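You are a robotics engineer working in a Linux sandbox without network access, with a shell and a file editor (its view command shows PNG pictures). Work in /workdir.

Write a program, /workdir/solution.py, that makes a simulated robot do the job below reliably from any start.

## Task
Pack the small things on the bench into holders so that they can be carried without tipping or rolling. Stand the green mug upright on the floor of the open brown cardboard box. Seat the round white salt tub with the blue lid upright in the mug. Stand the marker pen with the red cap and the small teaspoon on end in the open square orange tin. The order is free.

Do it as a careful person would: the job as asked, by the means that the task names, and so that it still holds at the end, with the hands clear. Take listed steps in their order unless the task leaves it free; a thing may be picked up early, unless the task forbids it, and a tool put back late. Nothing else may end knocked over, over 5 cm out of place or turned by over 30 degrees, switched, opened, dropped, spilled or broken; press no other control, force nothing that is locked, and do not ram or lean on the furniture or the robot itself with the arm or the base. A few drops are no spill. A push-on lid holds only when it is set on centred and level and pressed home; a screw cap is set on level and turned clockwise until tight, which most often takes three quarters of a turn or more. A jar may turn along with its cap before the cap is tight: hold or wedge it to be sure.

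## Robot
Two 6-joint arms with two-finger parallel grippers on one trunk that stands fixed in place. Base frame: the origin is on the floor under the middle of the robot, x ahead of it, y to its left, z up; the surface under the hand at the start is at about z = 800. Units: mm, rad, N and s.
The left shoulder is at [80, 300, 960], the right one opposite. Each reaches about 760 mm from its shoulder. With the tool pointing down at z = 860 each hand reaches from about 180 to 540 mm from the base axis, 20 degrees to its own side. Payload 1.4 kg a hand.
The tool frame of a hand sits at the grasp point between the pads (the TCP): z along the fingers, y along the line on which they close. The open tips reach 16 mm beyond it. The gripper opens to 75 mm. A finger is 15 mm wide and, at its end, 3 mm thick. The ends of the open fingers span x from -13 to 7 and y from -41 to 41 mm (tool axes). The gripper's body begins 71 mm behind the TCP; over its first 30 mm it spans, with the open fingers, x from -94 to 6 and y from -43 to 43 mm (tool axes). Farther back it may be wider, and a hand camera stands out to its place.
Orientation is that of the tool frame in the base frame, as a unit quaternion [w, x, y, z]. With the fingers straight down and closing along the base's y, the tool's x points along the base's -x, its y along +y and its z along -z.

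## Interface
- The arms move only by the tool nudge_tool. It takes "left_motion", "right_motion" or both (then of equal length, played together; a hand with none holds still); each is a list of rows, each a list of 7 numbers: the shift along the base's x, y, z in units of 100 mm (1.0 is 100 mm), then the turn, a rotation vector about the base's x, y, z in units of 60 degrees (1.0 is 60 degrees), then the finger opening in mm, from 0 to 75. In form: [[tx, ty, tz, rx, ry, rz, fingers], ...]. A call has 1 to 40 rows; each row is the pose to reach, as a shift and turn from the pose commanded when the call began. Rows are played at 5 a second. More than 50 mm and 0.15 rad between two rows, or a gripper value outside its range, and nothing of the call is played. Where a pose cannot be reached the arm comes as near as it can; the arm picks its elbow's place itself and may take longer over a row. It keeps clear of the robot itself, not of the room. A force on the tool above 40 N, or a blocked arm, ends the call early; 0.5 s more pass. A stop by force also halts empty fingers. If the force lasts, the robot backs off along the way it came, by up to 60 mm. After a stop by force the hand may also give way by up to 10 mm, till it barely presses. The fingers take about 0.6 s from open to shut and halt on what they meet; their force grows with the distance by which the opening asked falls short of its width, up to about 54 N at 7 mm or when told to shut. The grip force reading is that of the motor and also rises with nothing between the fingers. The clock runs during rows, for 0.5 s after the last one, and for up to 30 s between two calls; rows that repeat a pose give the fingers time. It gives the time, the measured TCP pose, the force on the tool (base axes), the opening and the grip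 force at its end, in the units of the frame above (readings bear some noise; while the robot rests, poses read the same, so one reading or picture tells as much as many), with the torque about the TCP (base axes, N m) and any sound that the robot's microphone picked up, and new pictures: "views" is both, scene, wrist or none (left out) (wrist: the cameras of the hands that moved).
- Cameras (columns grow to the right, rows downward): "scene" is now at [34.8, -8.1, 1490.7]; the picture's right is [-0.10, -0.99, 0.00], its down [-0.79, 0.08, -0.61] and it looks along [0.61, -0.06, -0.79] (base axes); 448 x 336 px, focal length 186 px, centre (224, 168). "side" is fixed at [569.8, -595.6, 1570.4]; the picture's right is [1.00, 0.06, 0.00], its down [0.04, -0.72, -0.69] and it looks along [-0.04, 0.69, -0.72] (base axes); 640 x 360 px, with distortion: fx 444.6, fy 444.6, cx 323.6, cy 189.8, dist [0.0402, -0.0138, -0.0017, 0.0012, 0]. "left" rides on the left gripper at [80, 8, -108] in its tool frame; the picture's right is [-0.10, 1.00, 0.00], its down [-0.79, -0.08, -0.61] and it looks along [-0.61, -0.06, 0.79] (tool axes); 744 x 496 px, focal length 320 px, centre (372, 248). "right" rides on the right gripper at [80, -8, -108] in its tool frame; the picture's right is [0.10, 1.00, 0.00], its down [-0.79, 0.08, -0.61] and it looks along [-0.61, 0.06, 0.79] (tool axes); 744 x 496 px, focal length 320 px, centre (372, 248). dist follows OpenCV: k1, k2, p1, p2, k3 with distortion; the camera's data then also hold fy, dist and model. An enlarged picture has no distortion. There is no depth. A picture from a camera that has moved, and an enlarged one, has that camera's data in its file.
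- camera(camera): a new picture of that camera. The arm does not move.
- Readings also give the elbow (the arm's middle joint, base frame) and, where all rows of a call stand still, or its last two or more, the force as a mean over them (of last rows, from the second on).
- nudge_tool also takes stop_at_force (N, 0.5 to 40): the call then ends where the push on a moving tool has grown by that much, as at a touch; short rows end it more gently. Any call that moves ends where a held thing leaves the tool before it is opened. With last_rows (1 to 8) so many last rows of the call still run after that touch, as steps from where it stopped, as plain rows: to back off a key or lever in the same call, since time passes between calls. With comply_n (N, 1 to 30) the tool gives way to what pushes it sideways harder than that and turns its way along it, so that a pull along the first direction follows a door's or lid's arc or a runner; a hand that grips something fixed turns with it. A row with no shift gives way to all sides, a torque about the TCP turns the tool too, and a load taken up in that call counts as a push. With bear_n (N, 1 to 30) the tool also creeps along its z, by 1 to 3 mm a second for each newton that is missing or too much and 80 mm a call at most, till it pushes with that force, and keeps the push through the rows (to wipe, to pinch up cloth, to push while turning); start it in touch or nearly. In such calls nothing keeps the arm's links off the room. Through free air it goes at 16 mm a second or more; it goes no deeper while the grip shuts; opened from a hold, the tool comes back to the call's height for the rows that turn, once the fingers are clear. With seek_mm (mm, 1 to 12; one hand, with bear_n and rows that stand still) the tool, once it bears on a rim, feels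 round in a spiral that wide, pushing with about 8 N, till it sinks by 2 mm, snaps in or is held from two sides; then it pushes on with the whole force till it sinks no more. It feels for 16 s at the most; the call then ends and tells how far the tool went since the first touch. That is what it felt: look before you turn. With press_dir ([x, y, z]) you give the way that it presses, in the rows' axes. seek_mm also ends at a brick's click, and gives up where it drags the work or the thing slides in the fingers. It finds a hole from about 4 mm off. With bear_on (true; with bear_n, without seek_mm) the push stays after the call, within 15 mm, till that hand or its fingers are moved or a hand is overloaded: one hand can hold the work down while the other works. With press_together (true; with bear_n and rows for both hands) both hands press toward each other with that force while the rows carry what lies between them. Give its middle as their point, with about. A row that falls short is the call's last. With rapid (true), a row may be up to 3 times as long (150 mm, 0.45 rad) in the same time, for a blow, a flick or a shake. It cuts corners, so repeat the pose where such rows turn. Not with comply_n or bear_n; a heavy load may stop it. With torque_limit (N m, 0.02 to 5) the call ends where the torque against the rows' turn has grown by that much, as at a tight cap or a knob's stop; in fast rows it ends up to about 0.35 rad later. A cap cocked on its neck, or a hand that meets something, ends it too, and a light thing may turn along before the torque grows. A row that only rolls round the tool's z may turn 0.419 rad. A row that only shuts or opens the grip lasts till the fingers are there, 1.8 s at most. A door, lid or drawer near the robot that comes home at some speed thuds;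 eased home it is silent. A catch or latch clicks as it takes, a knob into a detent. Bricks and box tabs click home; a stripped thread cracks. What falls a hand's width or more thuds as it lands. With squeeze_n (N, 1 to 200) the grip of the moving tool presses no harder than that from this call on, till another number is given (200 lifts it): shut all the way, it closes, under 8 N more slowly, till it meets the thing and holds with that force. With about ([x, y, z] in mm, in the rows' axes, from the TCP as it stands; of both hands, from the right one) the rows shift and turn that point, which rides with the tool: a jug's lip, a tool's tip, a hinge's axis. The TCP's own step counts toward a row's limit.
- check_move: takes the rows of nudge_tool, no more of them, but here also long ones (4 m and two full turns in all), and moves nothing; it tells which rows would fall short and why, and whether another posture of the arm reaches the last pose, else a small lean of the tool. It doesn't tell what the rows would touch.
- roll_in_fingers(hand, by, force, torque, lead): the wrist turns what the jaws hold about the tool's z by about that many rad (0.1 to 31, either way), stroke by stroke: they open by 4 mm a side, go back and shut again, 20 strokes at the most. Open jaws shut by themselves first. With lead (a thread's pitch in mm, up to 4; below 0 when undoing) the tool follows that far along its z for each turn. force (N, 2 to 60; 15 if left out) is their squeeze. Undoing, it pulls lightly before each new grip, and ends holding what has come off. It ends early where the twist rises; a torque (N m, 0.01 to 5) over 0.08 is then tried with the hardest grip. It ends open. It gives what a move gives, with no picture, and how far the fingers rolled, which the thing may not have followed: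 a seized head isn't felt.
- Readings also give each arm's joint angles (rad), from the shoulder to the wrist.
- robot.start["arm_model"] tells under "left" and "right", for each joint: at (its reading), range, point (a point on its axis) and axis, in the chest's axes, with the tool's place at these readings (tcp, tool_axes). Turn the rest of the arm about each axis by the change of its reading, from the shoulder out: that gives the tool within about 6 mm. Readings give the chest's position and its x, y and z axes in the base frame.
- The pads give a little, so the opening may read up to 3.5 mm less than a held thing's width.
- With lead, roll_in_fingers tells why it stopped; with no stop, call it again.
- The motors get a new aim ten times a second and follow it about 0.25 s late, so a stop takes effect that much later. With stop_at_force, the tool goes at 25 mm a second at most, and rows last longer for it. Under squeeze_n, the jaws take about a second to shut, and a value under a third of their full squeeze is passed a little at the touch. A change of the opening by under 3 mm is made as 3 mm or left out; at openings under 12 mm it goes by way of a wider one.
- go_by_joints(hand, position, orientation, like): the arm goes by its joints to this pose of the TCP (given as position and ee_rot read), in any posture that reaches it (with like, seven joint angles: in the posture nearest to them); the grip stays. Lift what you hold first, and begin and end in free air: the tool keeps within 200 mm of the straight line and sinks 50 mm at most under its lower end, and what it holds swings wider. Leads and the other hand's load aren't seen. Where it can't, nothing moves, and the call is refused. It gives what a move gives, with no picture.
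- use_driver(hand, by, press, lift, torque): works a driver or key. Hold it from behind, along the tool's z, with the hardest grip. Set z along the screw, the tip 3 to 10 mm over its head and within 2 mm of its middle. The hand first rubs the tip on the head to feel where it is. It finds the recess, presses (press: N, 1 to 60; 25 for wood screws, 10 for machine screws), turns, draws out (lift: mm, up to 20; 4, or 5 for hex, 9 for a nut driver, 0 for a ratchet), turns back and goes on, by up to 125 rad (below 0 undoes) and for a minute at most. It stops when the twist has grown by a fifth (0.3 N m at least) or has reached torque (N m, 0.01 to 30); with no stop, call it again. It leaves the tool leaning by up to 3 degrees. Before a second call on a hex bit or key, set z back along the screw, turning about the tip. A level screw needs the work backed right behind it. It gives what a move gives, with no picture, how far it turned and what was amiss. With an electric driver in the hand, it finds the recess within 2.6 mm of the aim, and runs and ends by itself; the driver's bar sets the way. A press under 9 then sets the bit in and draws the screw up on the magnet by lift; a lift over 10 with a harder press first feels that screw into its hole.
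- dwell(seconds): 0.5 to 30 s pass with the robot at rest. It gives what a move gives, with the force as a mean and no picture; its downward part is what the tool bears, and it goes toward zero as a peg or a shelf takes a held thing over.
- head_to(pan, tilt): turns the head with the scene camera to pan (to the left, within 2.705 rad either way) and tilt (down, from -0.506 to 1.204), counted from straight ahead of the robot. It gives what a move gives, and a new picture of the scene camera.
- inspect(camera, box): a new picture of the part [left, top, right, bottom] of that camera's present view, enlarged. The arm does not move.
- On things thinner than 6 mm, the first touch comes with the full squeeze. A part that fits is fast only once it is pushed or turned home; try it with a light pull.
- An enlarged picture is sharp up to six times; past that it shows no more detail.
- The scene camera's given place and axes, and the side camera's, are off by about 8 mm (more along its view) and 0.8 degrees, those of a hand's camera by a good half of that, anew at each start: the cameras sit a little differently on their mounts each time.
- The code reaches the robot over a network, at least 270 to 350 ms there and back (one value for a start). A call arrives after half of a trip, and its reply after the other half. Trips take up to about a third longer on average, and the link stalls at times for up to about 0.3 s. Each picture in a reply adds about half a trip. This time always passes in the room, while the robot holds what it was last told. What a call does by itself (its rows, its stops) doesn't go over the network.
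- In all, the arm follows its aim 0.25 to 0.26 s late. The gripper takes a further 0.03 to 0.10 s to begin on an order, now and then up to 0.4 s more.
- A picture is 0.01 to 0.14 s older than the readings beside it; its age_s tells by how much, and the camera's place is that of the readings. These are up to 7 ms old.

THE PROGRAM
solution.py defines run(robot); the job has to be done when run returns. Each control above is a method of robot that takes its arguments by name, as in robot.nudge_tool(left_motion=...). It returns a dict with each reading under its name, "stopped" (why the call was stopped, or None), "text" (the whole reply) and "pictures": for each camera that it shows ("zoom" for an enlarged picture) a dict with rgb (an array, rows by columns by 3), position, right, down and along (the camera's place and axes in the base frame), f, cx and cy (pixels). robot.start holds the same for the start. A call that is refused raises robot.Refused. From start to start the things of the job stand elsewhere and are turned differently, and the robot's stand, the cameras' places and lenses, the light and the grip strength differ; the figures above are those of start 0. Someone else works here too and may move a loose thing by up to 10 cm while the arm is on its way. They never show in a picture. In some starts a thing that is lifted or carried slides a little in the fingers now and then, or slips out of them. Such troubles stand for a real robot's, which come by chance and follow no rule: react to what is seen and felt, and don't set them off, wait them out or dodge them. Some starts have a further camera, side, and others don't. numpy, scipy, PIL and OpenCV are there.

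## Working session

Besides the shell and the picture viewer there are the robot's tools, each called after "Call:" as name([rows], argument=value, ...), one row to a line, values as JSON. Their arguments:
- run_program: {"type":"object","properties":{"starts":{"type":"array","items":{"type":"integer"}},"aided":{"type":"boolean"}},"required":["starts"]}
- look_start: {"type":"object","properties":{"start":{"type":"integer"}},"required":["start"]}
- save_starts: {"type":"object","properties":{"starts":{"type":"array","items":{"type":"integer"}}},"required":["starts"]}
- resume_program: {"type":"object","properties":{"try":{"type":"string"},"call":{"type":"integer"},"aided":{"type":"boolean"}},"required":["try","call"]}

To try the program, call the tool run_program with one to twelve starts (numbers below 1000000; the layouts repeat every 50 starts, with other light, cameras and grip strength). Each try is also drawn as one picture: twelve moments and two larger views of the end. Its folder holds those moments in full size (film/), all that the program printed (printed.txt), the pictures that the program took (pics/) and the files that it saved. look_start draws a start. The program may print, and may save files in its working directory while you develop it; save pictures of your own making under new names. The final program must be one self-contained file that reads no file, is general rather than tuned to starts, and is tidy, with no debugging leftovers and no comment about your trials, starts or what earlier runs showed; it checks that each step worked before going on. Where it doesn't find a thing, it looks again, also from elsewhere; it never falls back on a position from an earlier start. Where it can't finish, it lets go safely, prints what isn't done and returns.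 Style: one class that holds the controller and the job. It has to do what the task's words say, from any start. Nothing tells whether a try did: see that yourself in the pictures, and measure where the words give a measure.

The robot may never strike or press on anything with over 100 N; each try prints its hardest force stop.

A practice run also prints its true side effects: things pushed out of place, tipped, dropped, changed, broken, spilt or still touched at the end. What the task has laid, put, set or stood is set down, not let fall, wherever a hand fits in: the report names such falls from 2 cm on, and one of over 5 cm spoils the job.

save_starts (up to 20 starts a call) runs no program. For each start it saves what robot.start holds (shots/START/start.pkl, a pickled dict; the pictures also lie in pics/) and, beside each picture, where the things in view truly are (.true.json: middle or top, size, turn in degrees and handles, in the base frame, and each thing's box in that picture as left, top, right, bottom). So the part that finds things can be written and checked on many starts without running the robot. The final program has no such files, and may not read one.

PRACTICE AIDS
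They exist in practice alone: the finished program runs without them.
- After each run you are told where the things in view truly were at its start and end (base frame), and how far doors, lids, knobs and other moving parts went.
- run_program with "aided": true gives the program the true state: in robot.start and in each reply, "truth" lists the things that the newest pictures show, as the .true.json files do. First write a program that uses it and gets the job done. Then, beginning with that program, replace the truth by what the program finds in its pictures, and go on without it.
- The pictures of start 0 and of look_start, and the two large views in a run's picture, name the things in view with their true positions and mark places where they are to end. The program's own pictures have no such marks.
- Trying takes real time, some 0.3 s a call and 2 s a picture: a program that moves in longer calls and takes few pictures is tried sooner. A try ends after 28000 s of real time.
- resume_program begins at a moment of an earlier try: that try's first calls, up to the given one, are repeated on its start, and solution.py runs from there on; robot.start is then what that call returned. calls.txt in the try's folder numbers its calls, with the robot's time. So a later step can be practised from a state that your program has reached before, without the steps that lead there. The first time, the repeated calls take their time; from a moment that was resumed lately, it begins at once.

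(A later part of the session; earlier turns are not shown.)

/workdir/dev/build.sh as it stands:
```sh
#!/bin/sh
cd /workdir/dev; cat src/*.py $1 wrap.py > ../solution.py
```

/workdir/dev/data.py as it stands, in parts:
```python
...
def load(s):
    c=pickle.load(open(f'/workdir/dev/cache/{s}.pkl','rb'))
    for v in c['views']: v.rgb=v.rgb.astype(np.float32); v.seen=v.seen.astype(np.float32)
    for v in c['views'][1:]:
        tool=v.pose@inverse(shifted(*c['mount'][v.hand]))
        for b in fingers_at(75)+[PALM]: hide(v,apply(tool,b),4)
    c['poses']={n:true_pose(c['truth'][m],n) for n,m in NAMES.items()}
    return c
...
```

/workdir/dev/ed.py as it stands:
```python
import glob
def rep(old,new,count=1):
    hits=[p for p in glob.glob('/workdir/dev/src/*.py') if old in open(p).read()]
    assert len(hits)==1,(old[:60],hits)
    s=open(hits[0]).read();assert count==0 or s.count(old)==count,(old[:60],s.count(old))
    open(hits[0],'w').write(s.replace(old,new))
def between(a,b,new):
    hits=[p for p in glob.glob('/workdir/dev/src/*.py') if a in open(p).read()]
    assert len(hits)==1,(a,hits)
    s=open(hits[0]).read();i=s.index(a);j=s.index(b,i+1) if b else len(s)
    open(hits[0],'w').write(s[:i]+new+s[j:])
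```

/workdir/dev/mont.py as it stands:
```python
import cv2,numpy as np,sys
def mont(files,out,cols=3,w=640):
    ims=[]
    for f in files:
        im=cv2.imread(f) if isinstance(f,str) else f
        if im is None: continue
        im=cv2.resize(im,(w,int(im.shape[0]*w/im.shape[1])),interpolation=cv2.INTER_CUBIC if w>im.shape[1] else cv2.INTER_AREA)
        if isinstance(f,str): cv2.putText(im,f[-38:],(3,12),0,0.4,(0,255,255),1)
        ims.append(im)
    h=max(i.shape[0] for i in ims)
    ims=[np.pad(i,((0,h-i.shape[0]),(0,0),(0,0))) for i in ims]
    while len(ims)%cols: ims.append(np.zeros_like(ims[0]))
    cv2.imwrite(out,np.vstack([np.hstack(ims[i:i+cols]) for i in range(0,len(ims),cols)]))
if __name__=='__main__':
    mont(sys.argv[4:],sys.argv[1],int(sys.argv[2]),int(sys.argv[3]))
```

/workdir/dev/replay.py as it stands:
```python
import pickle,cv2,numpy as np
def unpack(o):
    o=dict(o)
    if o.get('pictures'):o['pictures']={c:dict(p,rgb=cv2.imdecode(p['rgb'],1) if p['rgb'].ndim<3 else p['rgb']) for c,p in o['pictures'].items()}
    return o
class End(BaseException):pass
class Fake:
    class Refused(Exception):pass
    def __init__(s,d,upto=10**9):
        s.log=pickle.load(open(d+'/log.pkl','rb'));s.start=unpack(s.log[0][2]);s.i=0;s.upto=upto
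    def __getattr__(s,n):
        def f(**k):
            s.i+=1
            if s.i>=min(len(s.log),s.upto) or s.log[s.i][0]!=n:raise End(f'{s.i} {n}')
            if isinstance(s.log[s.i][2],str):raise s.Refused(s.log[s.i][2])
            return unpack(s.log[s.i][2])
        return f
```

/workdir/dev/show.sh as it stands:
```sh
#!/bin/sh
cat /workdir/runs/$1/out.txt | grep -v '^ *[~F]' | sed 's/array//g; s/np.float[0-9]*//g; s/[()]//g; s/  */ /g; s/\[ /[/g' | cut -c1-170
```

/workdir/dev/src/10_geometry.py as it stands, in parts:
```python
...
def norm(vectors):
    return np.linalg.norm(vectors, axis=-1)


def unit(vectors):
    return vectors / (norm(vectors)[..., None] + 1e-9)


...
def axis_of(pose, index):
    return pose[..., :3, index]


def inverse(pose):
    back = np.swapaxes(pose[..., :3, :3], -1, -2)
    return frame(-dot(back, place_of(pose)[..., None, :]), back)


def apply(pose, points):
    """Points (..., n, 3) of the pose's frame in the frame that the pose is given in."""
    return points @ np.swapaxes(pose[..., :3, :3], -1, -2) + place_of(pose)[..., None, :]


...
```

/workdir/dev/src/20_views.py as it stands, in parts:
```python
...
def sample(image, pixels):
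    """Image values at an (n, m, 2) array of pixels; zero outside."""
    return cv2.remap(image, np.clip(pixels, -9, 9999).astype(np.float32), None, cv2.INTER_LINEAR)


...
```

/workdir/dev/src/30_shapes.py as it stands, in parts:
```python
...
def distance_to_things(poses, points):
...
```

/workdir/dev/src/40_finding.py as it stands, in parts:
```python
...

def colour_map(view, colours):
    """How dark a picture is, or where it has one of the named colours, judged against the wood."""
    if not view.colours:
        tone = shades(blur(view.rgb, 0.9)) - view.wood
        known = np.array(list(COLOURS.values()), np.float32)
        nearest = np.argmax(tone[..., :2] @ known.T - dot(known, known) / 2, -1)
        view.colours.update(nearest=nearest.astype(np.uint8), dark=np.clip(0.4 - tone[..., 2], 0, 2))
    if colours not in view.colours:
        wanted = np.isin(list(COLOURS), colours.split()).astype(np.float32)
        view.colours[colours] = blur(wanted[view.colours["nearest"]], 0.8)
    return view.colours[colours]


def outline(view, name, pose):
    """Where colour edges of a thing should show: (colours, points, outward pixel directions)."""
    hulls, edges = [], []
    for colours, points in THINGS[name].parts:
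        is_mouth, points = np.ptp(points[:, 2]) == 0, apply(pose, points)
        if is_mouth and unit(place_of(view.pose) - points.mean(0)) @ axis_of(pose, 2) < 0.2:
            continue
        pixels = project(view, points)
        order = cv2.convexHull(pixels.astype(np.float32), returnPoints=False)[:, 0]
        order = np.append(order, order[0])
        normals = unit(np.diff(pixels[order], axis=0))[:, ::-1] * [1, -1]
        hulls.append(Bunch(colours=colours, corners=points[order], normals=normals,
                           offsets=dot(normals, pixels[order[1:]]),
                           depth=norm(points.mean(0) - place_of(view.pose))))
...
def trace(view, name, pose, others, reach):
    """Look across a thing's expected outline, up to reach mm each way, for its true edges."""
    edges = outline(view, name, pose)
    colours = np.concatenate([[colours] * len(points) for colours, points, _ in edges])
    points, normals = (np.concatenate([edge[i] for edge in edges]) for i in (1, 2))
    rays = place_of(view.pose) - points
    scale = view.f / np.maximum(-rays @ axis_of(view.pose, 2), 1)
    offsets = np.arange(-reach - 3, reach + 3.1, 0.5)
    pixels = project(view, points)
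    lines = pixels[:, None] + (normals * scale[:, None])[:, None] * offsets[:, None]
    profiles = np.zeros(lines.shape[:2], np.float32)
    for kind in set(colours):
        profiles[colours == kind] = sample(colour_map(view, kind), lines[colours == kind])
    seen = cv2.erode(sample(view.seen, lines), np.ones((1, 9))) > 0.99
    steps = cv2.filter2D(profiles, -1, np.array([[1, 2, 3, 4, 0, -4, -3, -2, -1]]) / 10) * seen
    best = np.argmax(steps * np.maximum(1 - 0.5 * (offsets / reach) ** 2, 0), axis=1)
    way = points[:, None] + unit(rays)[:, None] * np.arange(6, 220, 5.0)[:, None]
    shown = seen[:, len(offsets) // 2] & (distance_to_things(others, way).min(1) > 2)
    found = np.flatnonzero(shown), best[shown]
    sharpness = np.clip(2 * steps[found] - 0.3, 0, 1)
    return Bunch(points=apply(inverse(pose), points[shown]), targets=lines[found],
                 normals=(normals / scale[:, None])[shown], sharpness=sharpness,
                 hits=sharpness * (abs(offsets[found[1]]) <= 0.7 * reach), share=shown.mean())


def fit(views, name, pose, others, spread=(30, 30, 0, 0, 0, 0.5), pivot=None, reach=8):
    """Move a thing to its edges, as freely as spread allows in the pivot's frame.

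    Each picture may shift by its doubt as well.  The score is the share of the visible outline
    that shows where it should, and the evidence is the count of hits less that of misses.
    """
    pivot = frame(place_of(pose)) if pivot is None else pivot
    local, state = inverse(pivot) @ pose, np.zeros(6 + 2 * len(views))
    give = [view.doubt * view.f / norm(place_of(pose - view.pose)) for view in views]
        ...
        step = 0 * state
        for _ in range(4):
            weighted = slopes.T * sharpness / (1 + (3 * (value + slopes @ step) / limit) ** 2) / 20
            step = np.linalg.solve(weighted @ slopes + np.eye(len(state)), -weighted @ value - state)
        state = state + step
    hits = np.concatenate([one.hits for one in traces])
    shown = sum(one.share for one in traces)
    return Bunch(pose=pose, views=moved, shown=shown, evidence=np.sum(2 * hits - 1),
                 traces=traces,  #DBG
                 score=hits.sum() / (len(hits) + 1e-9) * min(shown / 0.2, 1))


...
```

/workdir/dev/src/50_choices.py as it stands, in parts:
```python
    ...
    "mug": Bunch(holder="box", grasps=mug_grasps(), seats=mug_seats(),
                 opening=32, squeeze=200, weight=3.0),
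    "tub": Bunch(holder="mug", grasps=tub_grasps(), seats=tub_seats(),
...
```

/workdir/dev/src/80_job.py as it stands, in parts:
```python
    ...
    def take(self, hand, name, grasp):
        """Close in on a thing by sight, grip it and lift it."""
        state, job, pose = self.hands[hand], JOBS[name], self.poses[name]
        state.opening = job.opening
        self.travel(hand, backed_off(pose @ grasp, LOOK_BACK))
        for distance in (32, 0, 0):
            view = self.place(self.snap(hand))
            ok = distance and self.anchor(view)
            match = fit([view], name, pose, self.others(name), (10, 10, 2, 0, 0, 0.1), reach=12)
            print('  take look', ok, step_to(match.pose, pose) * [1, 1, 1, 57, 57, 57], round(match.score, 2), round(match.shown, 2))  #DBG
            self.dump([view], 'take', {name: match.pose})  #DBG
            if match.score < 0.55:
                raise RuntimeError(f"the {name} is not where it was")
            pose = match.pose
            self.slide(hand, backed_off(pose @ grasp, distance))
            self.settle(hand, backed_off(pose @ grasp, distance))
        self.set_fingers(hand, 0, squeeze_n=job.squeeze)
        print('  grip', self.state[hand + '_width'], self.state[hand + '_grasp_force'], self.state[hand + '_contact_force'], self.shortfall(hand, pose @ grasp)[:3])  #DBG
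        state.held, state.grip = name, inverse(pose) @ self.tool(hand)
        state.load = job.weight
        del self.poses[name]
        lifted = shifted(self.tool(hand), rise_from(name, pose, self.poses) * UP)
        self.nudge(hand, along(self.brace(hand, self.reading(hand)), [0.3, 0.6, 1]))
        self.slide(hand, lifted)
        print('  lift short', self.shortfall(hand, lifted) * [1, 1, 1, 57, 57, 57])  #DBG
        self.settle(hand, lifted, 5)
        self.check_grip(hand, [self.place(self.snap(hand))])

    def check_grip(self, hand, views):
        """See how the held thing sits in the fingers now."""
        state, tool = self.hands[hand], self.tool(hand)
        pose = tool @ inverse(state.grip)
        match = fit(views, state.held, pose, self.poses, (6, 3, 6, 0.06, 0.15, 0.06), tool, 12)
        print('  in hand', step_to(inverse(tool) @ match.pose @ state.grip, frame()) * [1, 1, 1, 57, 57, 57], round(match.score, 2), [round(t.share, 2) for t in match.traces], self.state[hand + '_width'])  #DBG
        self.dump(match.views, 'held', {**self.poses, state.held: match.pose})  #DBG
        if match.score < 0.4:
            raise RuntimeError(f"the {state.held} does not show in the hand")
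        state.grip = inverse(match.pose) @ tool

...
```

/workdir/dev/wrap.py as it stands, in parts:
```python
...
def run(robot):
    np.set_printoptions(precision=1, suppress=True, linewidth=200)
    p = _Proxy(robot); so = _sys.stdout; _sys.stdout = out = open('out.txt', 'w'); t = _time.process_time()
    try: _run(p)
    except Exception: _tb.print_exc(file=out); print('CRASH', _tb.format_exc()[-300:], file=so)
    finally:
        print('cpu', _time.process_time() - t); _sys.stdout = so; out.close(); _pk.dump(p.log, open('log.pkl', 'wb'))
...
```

Call:
run_program(starts=[6])

```text
start 6: the program ran to its end; ended at 190 s after 129 calls; force stops 0; side effects: salt tub is still touched; picture: runs/009_start6/film.png
truly, at the start (base frame, mm): mug middle [529.0, -71.0, 847.0], turned 176.0 degrees; bag box top [541.0, 161.0, 804.0], turned -1.0 degrees; salt tub middle [399.0, 206.0, 861.0], turned 179.0 degrees; marker pen middle [324.0, -137.0, 809.0], turned 116.0 degrees; black tea tin middle [533.0, -201.0, 856.0], turned -4.0 degrees; teaspoon middle [289.0, -346.0, 807.0], turned -77.0 degrees; box for folded bags middle [541.0, 161.0, 845.0], turned -1.0 degrees; lid middle [730.0, -280.0, 809.0], turned -90.0 degrees; flour scoop middle [710.0, -445.0, 821.0], turned 0.0 degrees; rubber stamp middle [580.0, -590.0, 839.0], turned -90.0 degrees; left packing bench drawer middle [573.0, 88.0, 672.0], slid to 0.0 (shut 0.0, open 620.0)
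truly, at the end (base frame, mm): mug middle [544.0, 153.0, 851.0], turned -152.0 degrees; bag box top [541.0, 161.0, 804.0], turned -1.0 degrees; salt tub middle [560.0, 160.0, 979.0], turned -178.0 degrees; marker pen middle [324.0, -137.0, 809.0], turned 116.0 degrees; black tea tin middle [533.0, -201.0, 856.0], turned -4.0 degrees; teaspoon middle [289.0, -346.0, 807.0], turned -77.0 degrees; box for folded bags middle [541.0, 161.0, 845.0], turned -1.0 degrees; left packing bench drawer middle [573.0, 88.0, 672.0], slid to 0.0 (shut 0.0, open 620.0); plastic bag middle [908.0, 258.0, 813.0], its own corners [[828.0, 61.0, 800.0], [1027.0, 81.0, 818.0], [945.0, 504.0, 810.0], [810.0, 479.0, 804.0]], 71% lying open; rubber stamp middle [580.0, -590.0, 839.0], turned -90.0 degrees
truly, parts that move: left packing bench drawer slides from 0 (shut) to 620 (open) mm: 0 at the start, 0 to 0 on the way, 0 at the end; price checker switch turns from -7 (shut) to 7 (open) degrees: -7 at the start, -7 to -7 on the way, -7 at the end
CRASH  put
    self.check_grip(hand, views + [self.place(self.snap(hand))])
    ~~~~~~~~~~~~~~~^^^^^^^^^^^^^^^^^^^^^^^^^^^^^^^^^^^^^^^^^^^^^
  File "solution.py", line 1204, in check_grip
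    raise RuntimeError(f"the {state.held} does not show in the hand")
RuntimeError: the tub does not show in the hand
```

```bash
cd /workdir; dev/show.sh 009_start6 | grep -v locate
```

```text
heights [-4.1 -2. -1. ]
left mount [-6.4 -2. 17.2] unmatched [[626.4, 150. , 1019.5]]
park anchor True
right mount [-3.4 1.6 7.5] unmatched []
park anchor True
MOVE mug left 0.7793293461751621 [13.9 34.7 87. ] -34/50/0 call 57
 take look True [-1.6 0.5 0.8 0. 0. 1. ] 1.0 0.58
 take look 0 [-1. 0.1 -0.2 0. 0. -0.1] 0.57 0.56
 take look 0 [2.2 1.2 0.5 0. 0. -0.3] 1.0 0.6
 grip 7.5 58.1 [0.4, -0.5, 0.9] [-1.1 -1. 1.4]
 lift short [5. -2.3 22.7 -1.5 -1.9 0.2]
 in hand [-2.8 0.2 1. 1.8 -1.5 0.7] 1.0 [0.5] 7.5
 put cost 0.21279139192109886
 holder [-0.3 0.4 0. 0. 0. 0.1] 0.74 [0.44, 0.63] [[0.1, 0. ], [1.9, 0.3]]
 in hand [1.1 -1. -1.4 2.3 0.8 -0.1] 0.99 [0.28, 0.79, 0.49] 7.5
 lower [0.7 0.1 -97.7 1.1 -0.1 0.7] 11.0 3.9 [1.7, -0.2, -1.3]
 lower [-0. 0.4 -88. 0.5 0.4 0.2] 11.0 9.6 [1.8, -0.2, -0.5]
 lower [0.3 -0.2 -79.1 0.1 0.2 0.1] 11.0 9.0 [0.5, -0.1, -1.1]
 lower [0.6 0.3 -67.9 -0. 0.1 0.1] 11.0 11.2 [5.3, -1.8, -1.2]
 lower [0.4 0.5 -57.7 0. 0.1 0. ] 11.0 10.2 [0.4, 0.3, 1.0]
 lower [0.5 -0.6 -45.3 -0.1 0.1 -0. ] 11.0 12.4 [-1.5, -0.2, -1.3]
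 lower [-0.4 0. -35.7 0. 0.1 0. ] 11.0 9.6 [0.5, -1.1, -0.7]
 lower [0.7 -0.5 -23.8 0. 0.1 0. ] 11.0 11.9 [1.4, -1.0, -0.8]
 lower [0.4 0.1 -13.4 -0.1 -0.2 0.1] 11.0 10.5 [-0.7, 0.6, -1.3]
 lower [-1.3 0.4 -7.3 -0.1 -0.1 -0. ] 6.7 6.1 [0.0, 0.3, -0.3]
 lower [0.7 0. -2.2 -0.2 -0.1 -0.1] 5.0 5.1 [0.0, 0.9, -1.1]
 lower [-1.5 0.6 -1.2 0.2 0.7 -0.1] 5.0 0.8 [0.5, 0.5, 0.3]
 lower [-2.7 -0.3 -0.9 0.4 1. -0.2] 5.0 0.2 [0.9, -0.5, 2.3]
 unloaded [565. 134.3 889.1]
 opened [566.2 134.6 889.8]
MOVE tub left 3.2040477476152427 [0. 0. 108.] -5/70/0 call 111
 take look False [-0.5 -0.3 0.1 0. 0. -0.1] 1.0 0.56
 take look 0 [3.1 0.7 0.7 0. 0. 0.2] 0.73 0.67
 take look 0 [0.3 -0. -0.3 0. 0. -0.2] 0.68 0.64
 grip 53.8 28.4 [0.4, -0.4, -0.7] [-0.9 0.6 -1.5]
 lift short [4.8 -1.6 9. -0.4 -1.2 -0.1]
 in hand [0.1 0.1 -0.2 -0. 0.9 0. ] 0.54 [0.42] 53.8
 put cost 2.629655426193611
 holder [0.1 0.1 0. 0. 0. -1.9] 0.84 [0.68, 0.55] [[0., -0.], [0.8, 0.7]]
 in hand [3.1 -0.4 -2.4 0.1 -2.4 -0.4] 0.3 [0.25, 0.53, 0.42] 53.8
Traceback most recent call last:
 try: _runp
 Packerrobot.pack
 self.putmove.hand, move.spots
 self.check_griphand, views + [self.placeself.snaphand]
 raise RuntimeErrorf"the {state.held} does not show in the hand"
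RuntimeError: the tub does not show in the hand
cpu 36.922186816
```

```bash
cd /workdir/runs/009_start6; python3 ../../dev/mont.py /tmp/c.png 3 500 $(ls v01*.jpg | tail -6)
```

```text
(no output)
```

View /tmp/c.png

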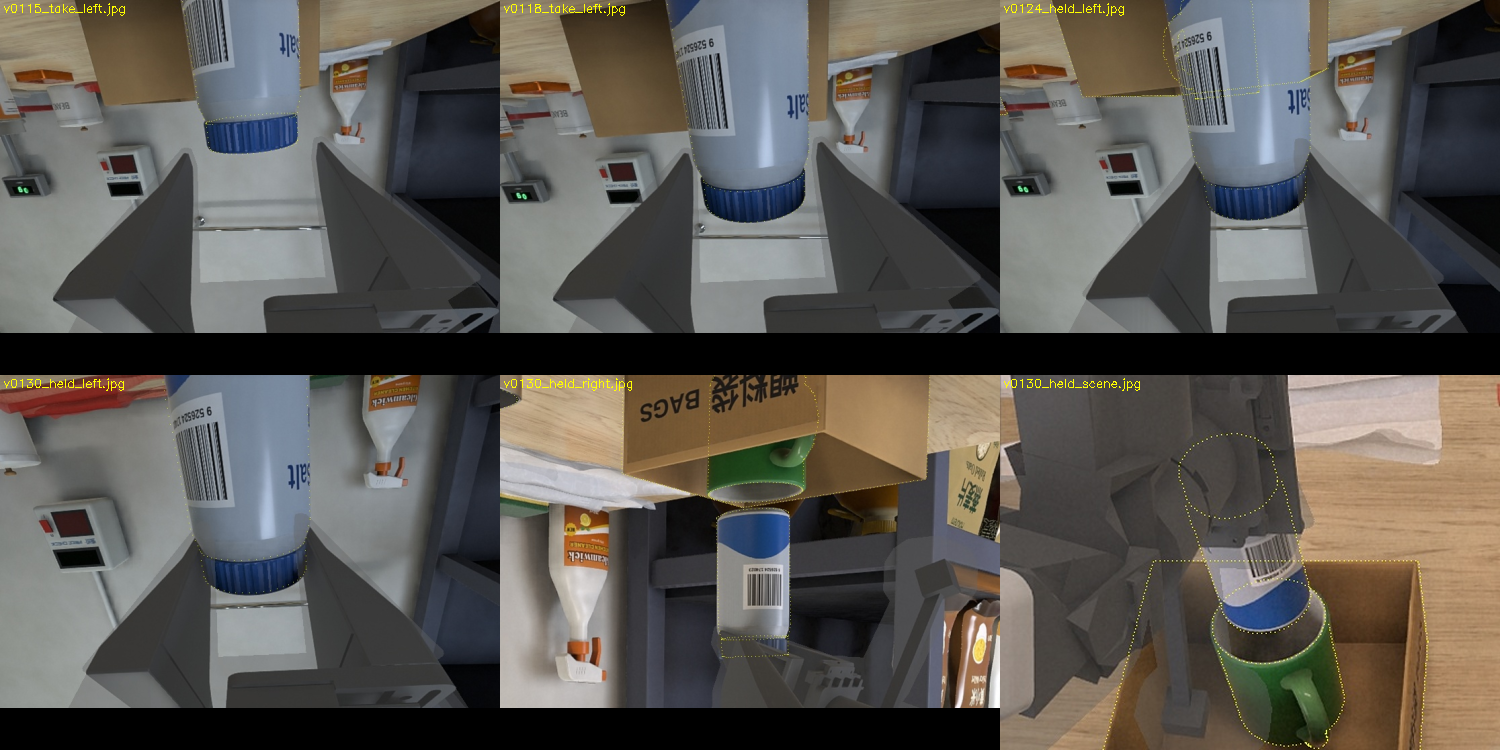

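```bash
cd /workdir/dev; python3 - <<'E'
from ed import *
rep('''view.colours.update(nearest=nearest.astype(np.uint8), dark=np.clip(0.4 - tone[..., 2], 0, 2))''','''view.colours.update(nearest=nearest.astype(np.uint8), tone=tone,
                            dark=np.clip(0.4 - tone[..., 2], 0, 2))''')
between('    seen = cv2.erode(sample(view.seen, lines)','def fit(','''    seen = cv2.erode(sample(view.seen, lines), np.ones((1, 9))) > 0.99
    within, beyond = (cv2.filter2D(profiles, -1, np.maximum(side * EDGE, 0)) for side in (1, -1))
    contrast = norm(cv2.filter2D(sample(view.colours["tone"], lines), -1, EDGE))
    contrast *= contrast == cv2.dilate(contrast, np.ones((1, 7)))
    steps = (within - beyond) * seen
    faint = np.clip(within * beyond, 0, 1) * 0.6 * contrast / (contrast + 0.08) * seen
    best = np.argmax(np.maximum(steps, faint) * np.maximum(1 - 0.5 * (offsets / reach) ** 2, 0), 1)
    way = points[:, None] + unit(rays)[:, None] * np.arange(6, 220, 5.0)[:, None]
    middle = len(offsets) // 2
    shown = seen[:, middle] & (distance_to_things(others, way).min(1) > 2)
    found = np.flatnonzero(shown), best[shown]
    return Bunch(points=apply(inverse(pose), points[shown]), targets=lines[found],
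                 normals=(normals / scale[:, None])[shown], share=shown.mean(),
                 sharpness=np.clip(2 * np.maximum(steps, faint)[found] - 0.3, 0, 1),
                 hits=np.clip(2 * steps[shown, middle - 4:middle + 5].max(1, initial=0) - 0.3, 0, 1),
                 filled=np.minimum(within[shown, middle - 2], 1))


''')
rep('''

def colour_map(''','''EDGE = np.array([[1, 2, 3, 4, 0, -4, -3, -2, -1]]) / 10


def colour_map(''')
rep('''                 traces=traces,  #DBG
''','''                 traces=traces,  #DBG
                 filled=sum(one.filled.sum() for one in traces) / (len(hits) + 1e-9),
''')
rep('''        if match.score < 0.4:
''','''        if match.filled < 0.5:
''')
rep("round(match.score, 2), [round(t.share, 2) for t in match.traces], self","round(match.score, 2), round(match.filled, 2), [round(t.share, 2) for t in match.traces], self")
rep("round(match.score, 2), round(match.shown, 2))","round(match.score, 2), round(match.filled, 2), round(match.shown, 2))")
rep('''            if match.score < 0.55:
                raise RuntimeError(f"the {name} is not''','''            if match.score < 0.3 or match.filled < 0.7:
                raise RuntimeError(f"the {name} is not''')
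rep('squeeze=200, weight=3.0','squeeze=200, weight=4.4')
E
./build.sh
```

```text
(no output)
```

Call:
run_program(starts=[6])

```text
start 6: the program ran to its end; ended at 102 s after 60 calls; force stops 0; side effects: none; picture: runs/010_start6/film.png
truly, at the start (base frame, mm): mug middle [529.0, -71.0, 847.0], turned 176.0 degrees; bag box top [541.0, 161.0, 804.0], turned -1.0 degrees; salt tub middle [399.0, 206.0, 861.0], turned 179.0 degrees; marker pen middle [324.0, -137.0, 809.0], turned 116.0 degrees; black tea tin middle [533.0, -201.0, 856.0], turned -4.0 degrees; teaspoon middle [289.0, -346.0, 807.0], turned -77.0 degrees; box for folded bags middle [541.0, 161.0, 845.0], turned -1.0 degrees; lid middle [730.0, -280.0, 809.0], turned -90.0 degrees; flour scoop middle [710.0, -445.0, 821.0], turned 0.0 degrees; rubber stamp middle [580.0, -590.0, 839.0], turned -90.0 degrees; left packing bench drawer middle [573.0, 88.0, 672.0], slid to 0.0 (shut 0.0, open 620.0)
truly, at the end (base frame, mm): mug middle [529.0, -71.0, 847.0], turned 176.0 degrees; bag box top [541.0, 161.0, 804.0], turned -1.0 degrees; salt tub middle [399.0, 206.0, 861.0], turned 179.0 degrees; marker pen middle [324.0, -137.0, 809.0], turned 116.0 degrees; black tea tin middle [533.0, -201.0, 856.0], turned -4.0 degrees; teaspoon middle [289.0, -346.0, 807.0], turned -77.0 degrees; box for folded bags middle [541.0, 161.0, 845.0], turned -1.0 degrees; lid middle [730.0, -280.0, 809.0], turned -90.0 degrees; left packing bench drawer middle [573.0, 88.0, 672.0], slid to 0.0 (shut 0.0, open 620.0); flour scoop middle [710.0, -445.0, 821.0], turned 0.0 degrees; rubber stamp middle [580.0, -590.0, 839.0], turned -90.0 degrees
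truly, parts that move: left packing bench drawer slides from 0 (shut) to 620 (open) mm: 0 at the start, 0 to 0 on the way, 0 at the end; price checker switch turns from -7 (shut) to 7 (open) degrees: -7 at the start, -7 to -7 on the way, -7 at the end
CRASH pack()
    ~~~~~~~~~~~~~~~~~~^^
  File "solution.py", line 1285, in pack
    self.take(move.hand, name, move.grasp)
    ~~~~~~~~~^^^^^^^^^^^^^^^^^^^^^^^^^^^^^
  File "solution.py", line 1189, in take
    raise RuntimeError(f"the {name} is not where it was")
RuntimeError: the mug is not where it was
```

```bash
cd /workdir; dev/show.sh 010_start6 | sed -n '/MOVE tub/,$p' | grep -v ' 11.0 '
```

```text
(no output)
```

```bash
cd /workdir; dev/show.sh 010_start6 | grep 'take look'; cd runs/010_start6;  python3 ../../dev/mont.py /tmp/c.png 1 900 $(ls v0*.jpg | tail -1); python3 -c "
import cv2;cv2.imwrite('/tmp/c.png',cv2.imread('/tmp/c.png')[:330,300:800])"
```

```text
 take look True [-1.6 0.6 0.7 0. 0. 1.1] 1.0 1.0 0.58
 take look 0 [-1. -0.2 -0.3 0. 0. -0. ] 0.59 0.56 0.56
```

View /tmp/c.png

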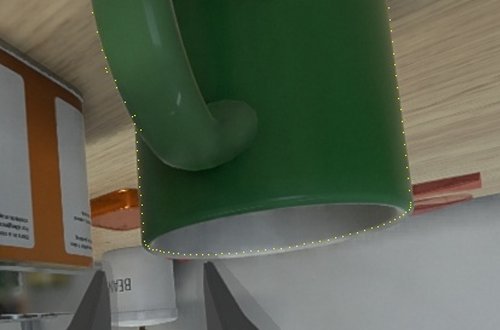

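```bash
cd /workdir/dev; python3 - <<'E'
from ed import *
rep('@ axis_of(pose, 2) < 0.2:','@ axis_of(pose, 2) < 0.04:')
E
sed -i "s/_tb.format_exc()\[-300:\]/_tb.format_exc()[-90:]/" wrap.py; ./build.sh
```

```text
(no output)
```

Call:
run_program(starts=[6])

```text
start 6: the program ran to its end; ended at 363 s after 267 calls; force stops 0; side effects: none; picture: runs/011_start6/film.png
truly, at the start (base frame, mm): mug middle [529.0, -71.0, 847.0], turned 176.0 degrees; bag box top [541.0, 161.0, 804.0], turned -1.0 degrees; salt tub middle [399.0, 206.0, 861.0], turned 179.0 degrees; marker pen middle [324.0, -137.0, 809.0], turned 116.0 degrees; black tea tin middle [533.0, -201.0, 856.0], turned -4.0 degrees; teaspoon middle [289.0, -346.0, 807.0], turned -77.0 degrees; box for folded bags middle [541.0, 161.0, 845.0], turned -1.0 degrees; lid middle [730.0, -280.0, 809.0], turned -90.0 degrees; flour scoop middle [710.0, -445.0, 821.0], turned 0.0 degrees; rubber stamp middle [580.0, -590.0, 839.0], turned -90.0 degrees; left packing bench drawer middle [573.0, 88.0, 672.0], slid to 0.0 (shut 0.0, open 620.0)
truly, at the end (base frame, mm): mug middle [543.0, 152.0, 851.0], turned -151.0 degrees; bag box top [541.0, 161.0, 804.0], turned -1.0 degrees; salt tub middle [561.0, 158.0, 872.0], turned -180.0 degrees; marker pen middle [550.0, -191.0, 871.0], turned 45.0 degrees; black tea tin middle [533.0, -202.0, 856.0], turned -4.0 degrees; teaspoon middle [515.0, -217.0, 872.0], turned -146.0 degrees; box for folded bags middle [541.0, 161.0, 845.0], turned -1.0 degrees; rubber stamp middle [580.0, -590.0, 839.0], turned -90.0 degrees
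truly, parts that move: left packing bench drawer slides from 0 (shut) to 620 (open) mm: 0 at the start, 0 to 0 on the way, 0 at the end; price checker switch turns from -7 (shut) to 7 (open) degrees: -7 at the start, -7 to -7 on the way, -7 at the end; right packing bench drawer slides from 0 (shut) to 620 (open) mm: 0 at the start, 0 to 0 on the way, 0 at the end
```

```bash
cd /workdir; dev/show.sh 011_start6 | sed -n '/MOVE tub/,$p' | grep -v ' 11.0 '
```

```text
MOVE tub left 3.077208198772226 [0. 0. 108.] -7/70/0 call 107
 take look False [-0.4 0.2 0. 0. 0. -0.3] 1.0 1.0 0.56
 take look 0 [2.7 0.2 0.6 0. 0. 0.1] 0.73 0.82 0.67
 take look 0 [0.1 -0.4 -0.5 0. 0. -0.1] 0.66 1.0 0.67
 grip 56.4 27.8 [-1.3, 0.2, 0.4] [0.1 -0.4 0.6]
 lift short [2.6 -0.7 6.3 -0. -0.8 0.1]
 in hand [-0.1 0.3 -0.7 -0. -0.4 0.1] 0.56 1.0 [0.46] 56.4
 put cost 1.96654496415359
 holder [-0. 0.1 0. 0. 0. -1.4] 0.87 [0.83, 0.54] [[0., -0.], [0.8, 1. ]]
 in hand [1.5 -0.3 -0.2 -0.3 -0.6 0.3] 0.37 1.0 [0.35, 0.47, 0.45] 56.4
 lower [-0.6 0.5 -8.1 -0. 0.2 -0.1] 6.9 5.7 [0.6, -0.3, -1.0]
 lower [0.8 -0.3 -2.5 -0. 0.2 -0.1] 5.0 5.6 [1.4, 0.2, 0.1]
 lower [0.3 -0.1 3.1 0.2 -0.1 0.1] 5.0 5.6 [-0.6, -0.3, -1.0]
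 lower [-0.7 0.4 5.1 0.3 0.4 0. ] 5.0 1.9 [0.4, -1.4, -0.1]
 lower [-1.2 0.3 5.2 0.3 0.8 0.1] 5.0 0.0 [-1.2, -0.5, 1.1]
 lower [-3. 1.5 5.1 0.5 1.5 0.1] 5.0 -0.2 [0.8, 0.5, 1.0]
 unloaded [566.8 168.5 916.8]
 opened [566.8 168.3 917. ]
 locate box [[545.4, 168.9, 800. ], 179, 0.95, 2.59]
 locate tub [[561.6, 166.3, 814. ], 5, 0.78, 1.55]
 locate tin [[537.5, -192.4, 800. ], 87, 0.74, 2.97]
 locate mug [[562.2, 169.3, 804. ], -151, 0.93, 1.7]
 locate pen [[327.3, -130. , 800. ], 115, 0.99, 2.0]
 locate spoon [[293.6, -336.3, 800. ], -77, 0.94, 2.0]
MOVE pen right 8.160960055776629 [55.5 0. 18.2] 115/7/0 call 154
 take look True [0.2 0. 0.1 0. 0. 0.2] 1.0 1.0 0.57
 take look 0 [0. -0.3 0.1 0. 0. -0.3] 0.96 0.99 0.59
 take look 0 [0.4 0. 0.2 0. 0. -0.3] 1.0 0.97 0.61
 grip 19.5 28.6 [-1.8, -1.7, 0.9] [-0.9 -0.1 -0.3]
 lift short [1.2 1. 4.5 0.3 -0.4 0.1]
 in hand [0.3 -0.4 -0.2 0.1 0.2 0.2] 1.0 1.0 [0.44] 19.5
 put cost 6.511540996019624
 holder [-0.4 0.1 0. 0. 0. -0.3] 0.8 [0.79, 0.84] [[-0., 0.], [-0.6, 0.7]]
 in hand [-0.7 0. 3.6 0. -1.3 -0.1] 0.57 0.97 [0.51, 0.52, 0.46] 19.2
 lower [-0. 0.4 -5.1 0.2 -0.2 0.1] 5.3 5.4 [-0.2, 0.3, 2.3]
 lower [-0.7 -0.2 -1.4 -0.1 0.7 -0.1] 5.0 3.6 [0.2, -0.4, 2.0]
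 lower [-1.2 -0.1 -1.1 -0.3 1. -0. ] 5.0 0.3 [-1.5, 0.7, 4.7]
 lower [-1.4 -0.8 -0.7 -0.1 1.2 -0. ] 5.0 0.4 [-1.6, 0.5, 4.2]
 unloaded [547.4 -179.5 925.7]
 opened [546.5 -180.1 922.2]
 locate box [[545.6, 168.9, 800. ], 179, 0.94, 2.59]
 locate tub [[561.7, 166.3, 814. ], 6, 0.77, 1.55]
 locate tin [[537.7, -192.3, 800. ], 87, 0.73, 2.79]
 locate mug [[562.2, 169.2, 804. ], -151, 0.94, 1.68]
 locate pen [[559.8, -175.5, 867.9], 38, 0.87, 1.09]
 locate spoon [[293.6, -336.3, 800. ], -77, 0.93, 2.0]
MOVE spoon right 12.67810471528935 [53.5 0. 16.5] -77/-7/0 call 204
 take look True [-0.1 0.9 0.1 0. 0. 0. ] 1.0 0.98 0.69
 take look 0 [0.2 0.3 0.1 0. 0. -0.2] 1.0 1.0 0.69
 take look 0 [0.1 -0.3 -0. 0. 0. 0.1] 1.0 1.0 0.68
 grip 27.6 34.4 [-1.9, 0.9, 1.3] [0.4 -1. 0.8]
 lift short [4.5 -2.8 7. -0.7 -1.2 0.1]
 in hand [0.1 -0.2 -0.3 0.1 -1.8 0.1] 1.0 1.0 [0.51] 27.6
 put cost 11.608546467407367
 holder [-0.6 0.1 0. 0. 0. -0.2] 0.77 [0.75, 0.69] [[-0., -0.], [-0.7, 0.8]]
 in hand [0.7 -0.1 -0.2 0.1 1.5 -0.2] 0.04 0.64 [0.53, 0.65, 0.51] 27.6
 lower [0.3 -1.2 -10. 0.1 0. -0.1] 10.6 10.9 [2.0, -0.6, 0.4]
 lower [0.2 -0.2 -5.4 0.1 0.1 0.1] 5.0 4.5 [2.9, -1.1, -0.5]
 lower [-0.5 1.2 -0.1 0.1 0.1 0.4] 5.0 5.2 [0.1, 0.0, 3.6]
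 lower [-0. 0.4 3.3 0.1 0.3 -0. ] 5.0 3.3 [-0.3, 0.7, 2.4]
 lower [-1. 0.5 4. 0.1 1.2 -0.1] 5.0 0.7 [-0.4, 0.3, 3.9]
 lower [-1.3 0.5 4.3 0.1 1.4 -0.1] 5.0 0.3 [-0.1, 0.6, 3.6]
 unloaded [514.4 -211.2 920.5]
 opened [514. -211.4 920. ]
 locate box [[545.6, 168.9, 800. ], 179, 0.96, 2.59]
 locate tub [[561.8, 166.4, 814. ], 11, 0.82, 1.53]
 locate tin [[537.5, -193.7, 800. ], 87, 0.76, 2.63]
 locate mug [[562.2, 169.3, 804. ], -151, 0.95, 1.68]
 locate pen [[560.1, -176.4, 868.3], 40, 0.86, 0.85]
 locate spoon [[529.8, -201.8, 872.7], -143, 0.19, 0.78]
 locate spoon [[529.8, -200.9, 872.6], -142, 0.17, 0.78]
 locate spoon [[240.8, 353.1, 800. ], 94, 0.39, 2.0, [203.5, -143.8, 800. ], -89, 0.31, 2.0]
 locate spoon [[521.2, -205.4, 869.7], 43, 0.26, 0.76, [551. , -180.1, 872.1], 179, 0.25, 0.93]
 locate spoon [[240.8, 353.1, 800. ], 94, 0.39, 2.0, [241.8, 362. , 810. ], 91, 0.36, 2.0]
 locate spoon [[830.3, 419.9, 810. ], 97, 0.31, 3.0, [914.2, 65.2, 810. ], 155, 0.16, 3.0]
 locate spoon [[243.9, -9.2, 800. ], -90, 0.44, 2.66, [550., 578., 810.], -107, 0.22, 2.0]
cpu 68.309011489
```

View /workdir/runs/011_start6/film.png

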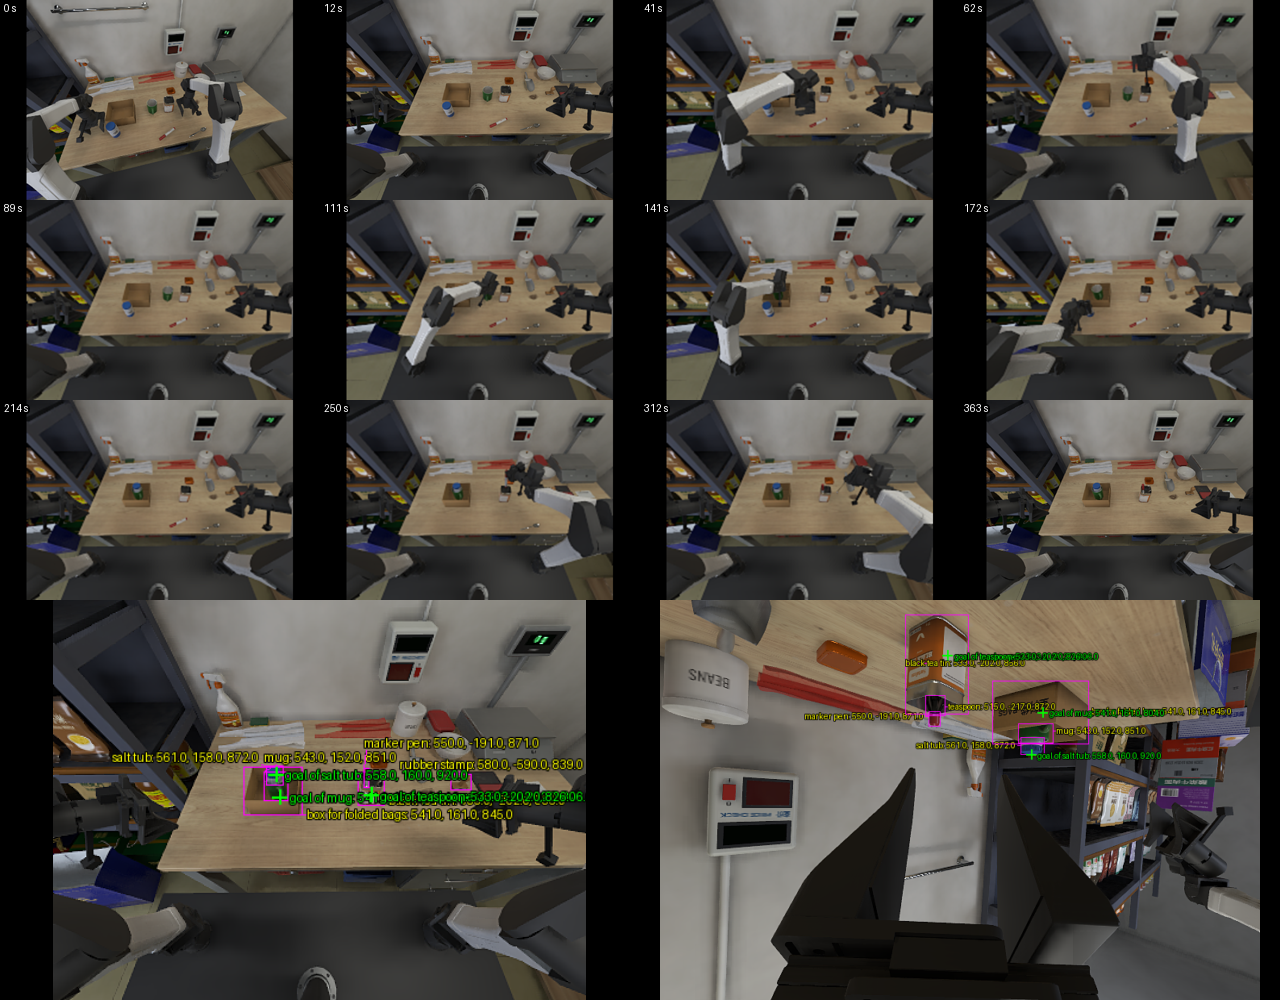

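```bash
cd /workdir/runs/011_start6; python3 - <<'E'
import sys,pickle,cv2,numpy as np,glob
sys.path.insert(0,'/workdir/dev')
from replay import *;from mont import mont
L=pickle.load(open('log.pkl','rb'))
print(sorted(glob.glob('v02*')),[(i,k['camera'][0]) for i,(n,k,o) in enumerate(L) if i>232 and n=='inspect'])
f=sorted(glob.glob('v02*held*'))[-3:]
a=cv2.imread(sorted(glob.glob('v*survey_scene*'))[-1])[270:500,1120:1460]
ims=[unpack(o)['pictures']['zoom']['rgb'][...,::-1].copy() for i,(n,k,o) in enumerate(L) if i>238 and n=='inspect' and k['camera']!='scene'][:3]
mont(f+[a,ims[0],ims[2]],'/tmp/c.png',3,600)
E
```

```text
['v0206_take_right.jpg', 'v0208_take_right.jpg', 'v0210_take_right.jpg', 'v0216_held_right.jpg', 'v0223_held_left.jpg', 'v0223_held_right.jpg', 'v0223_held_scene.jpg', 'v0268_survey_left.jpg', 'v0268_survey_right.jpg', 'v0268_survey_scene.jpg'] [(245, 's'), (246, 's'), (247, 'l'), (248, 'r'), (249, 's'), (250, 's'), (251, 's'), (252, 's'), (253, 's'), (254, 's'), (255, 's'), (256, 's'), (257, 's'), (258, 's'), (259, 's'), (260, 's'), (261, 's'), (262, 's'), (263, 's'), (264, 'l'), (265, 'l'), (266, 'r'), (267, 'r')]
```

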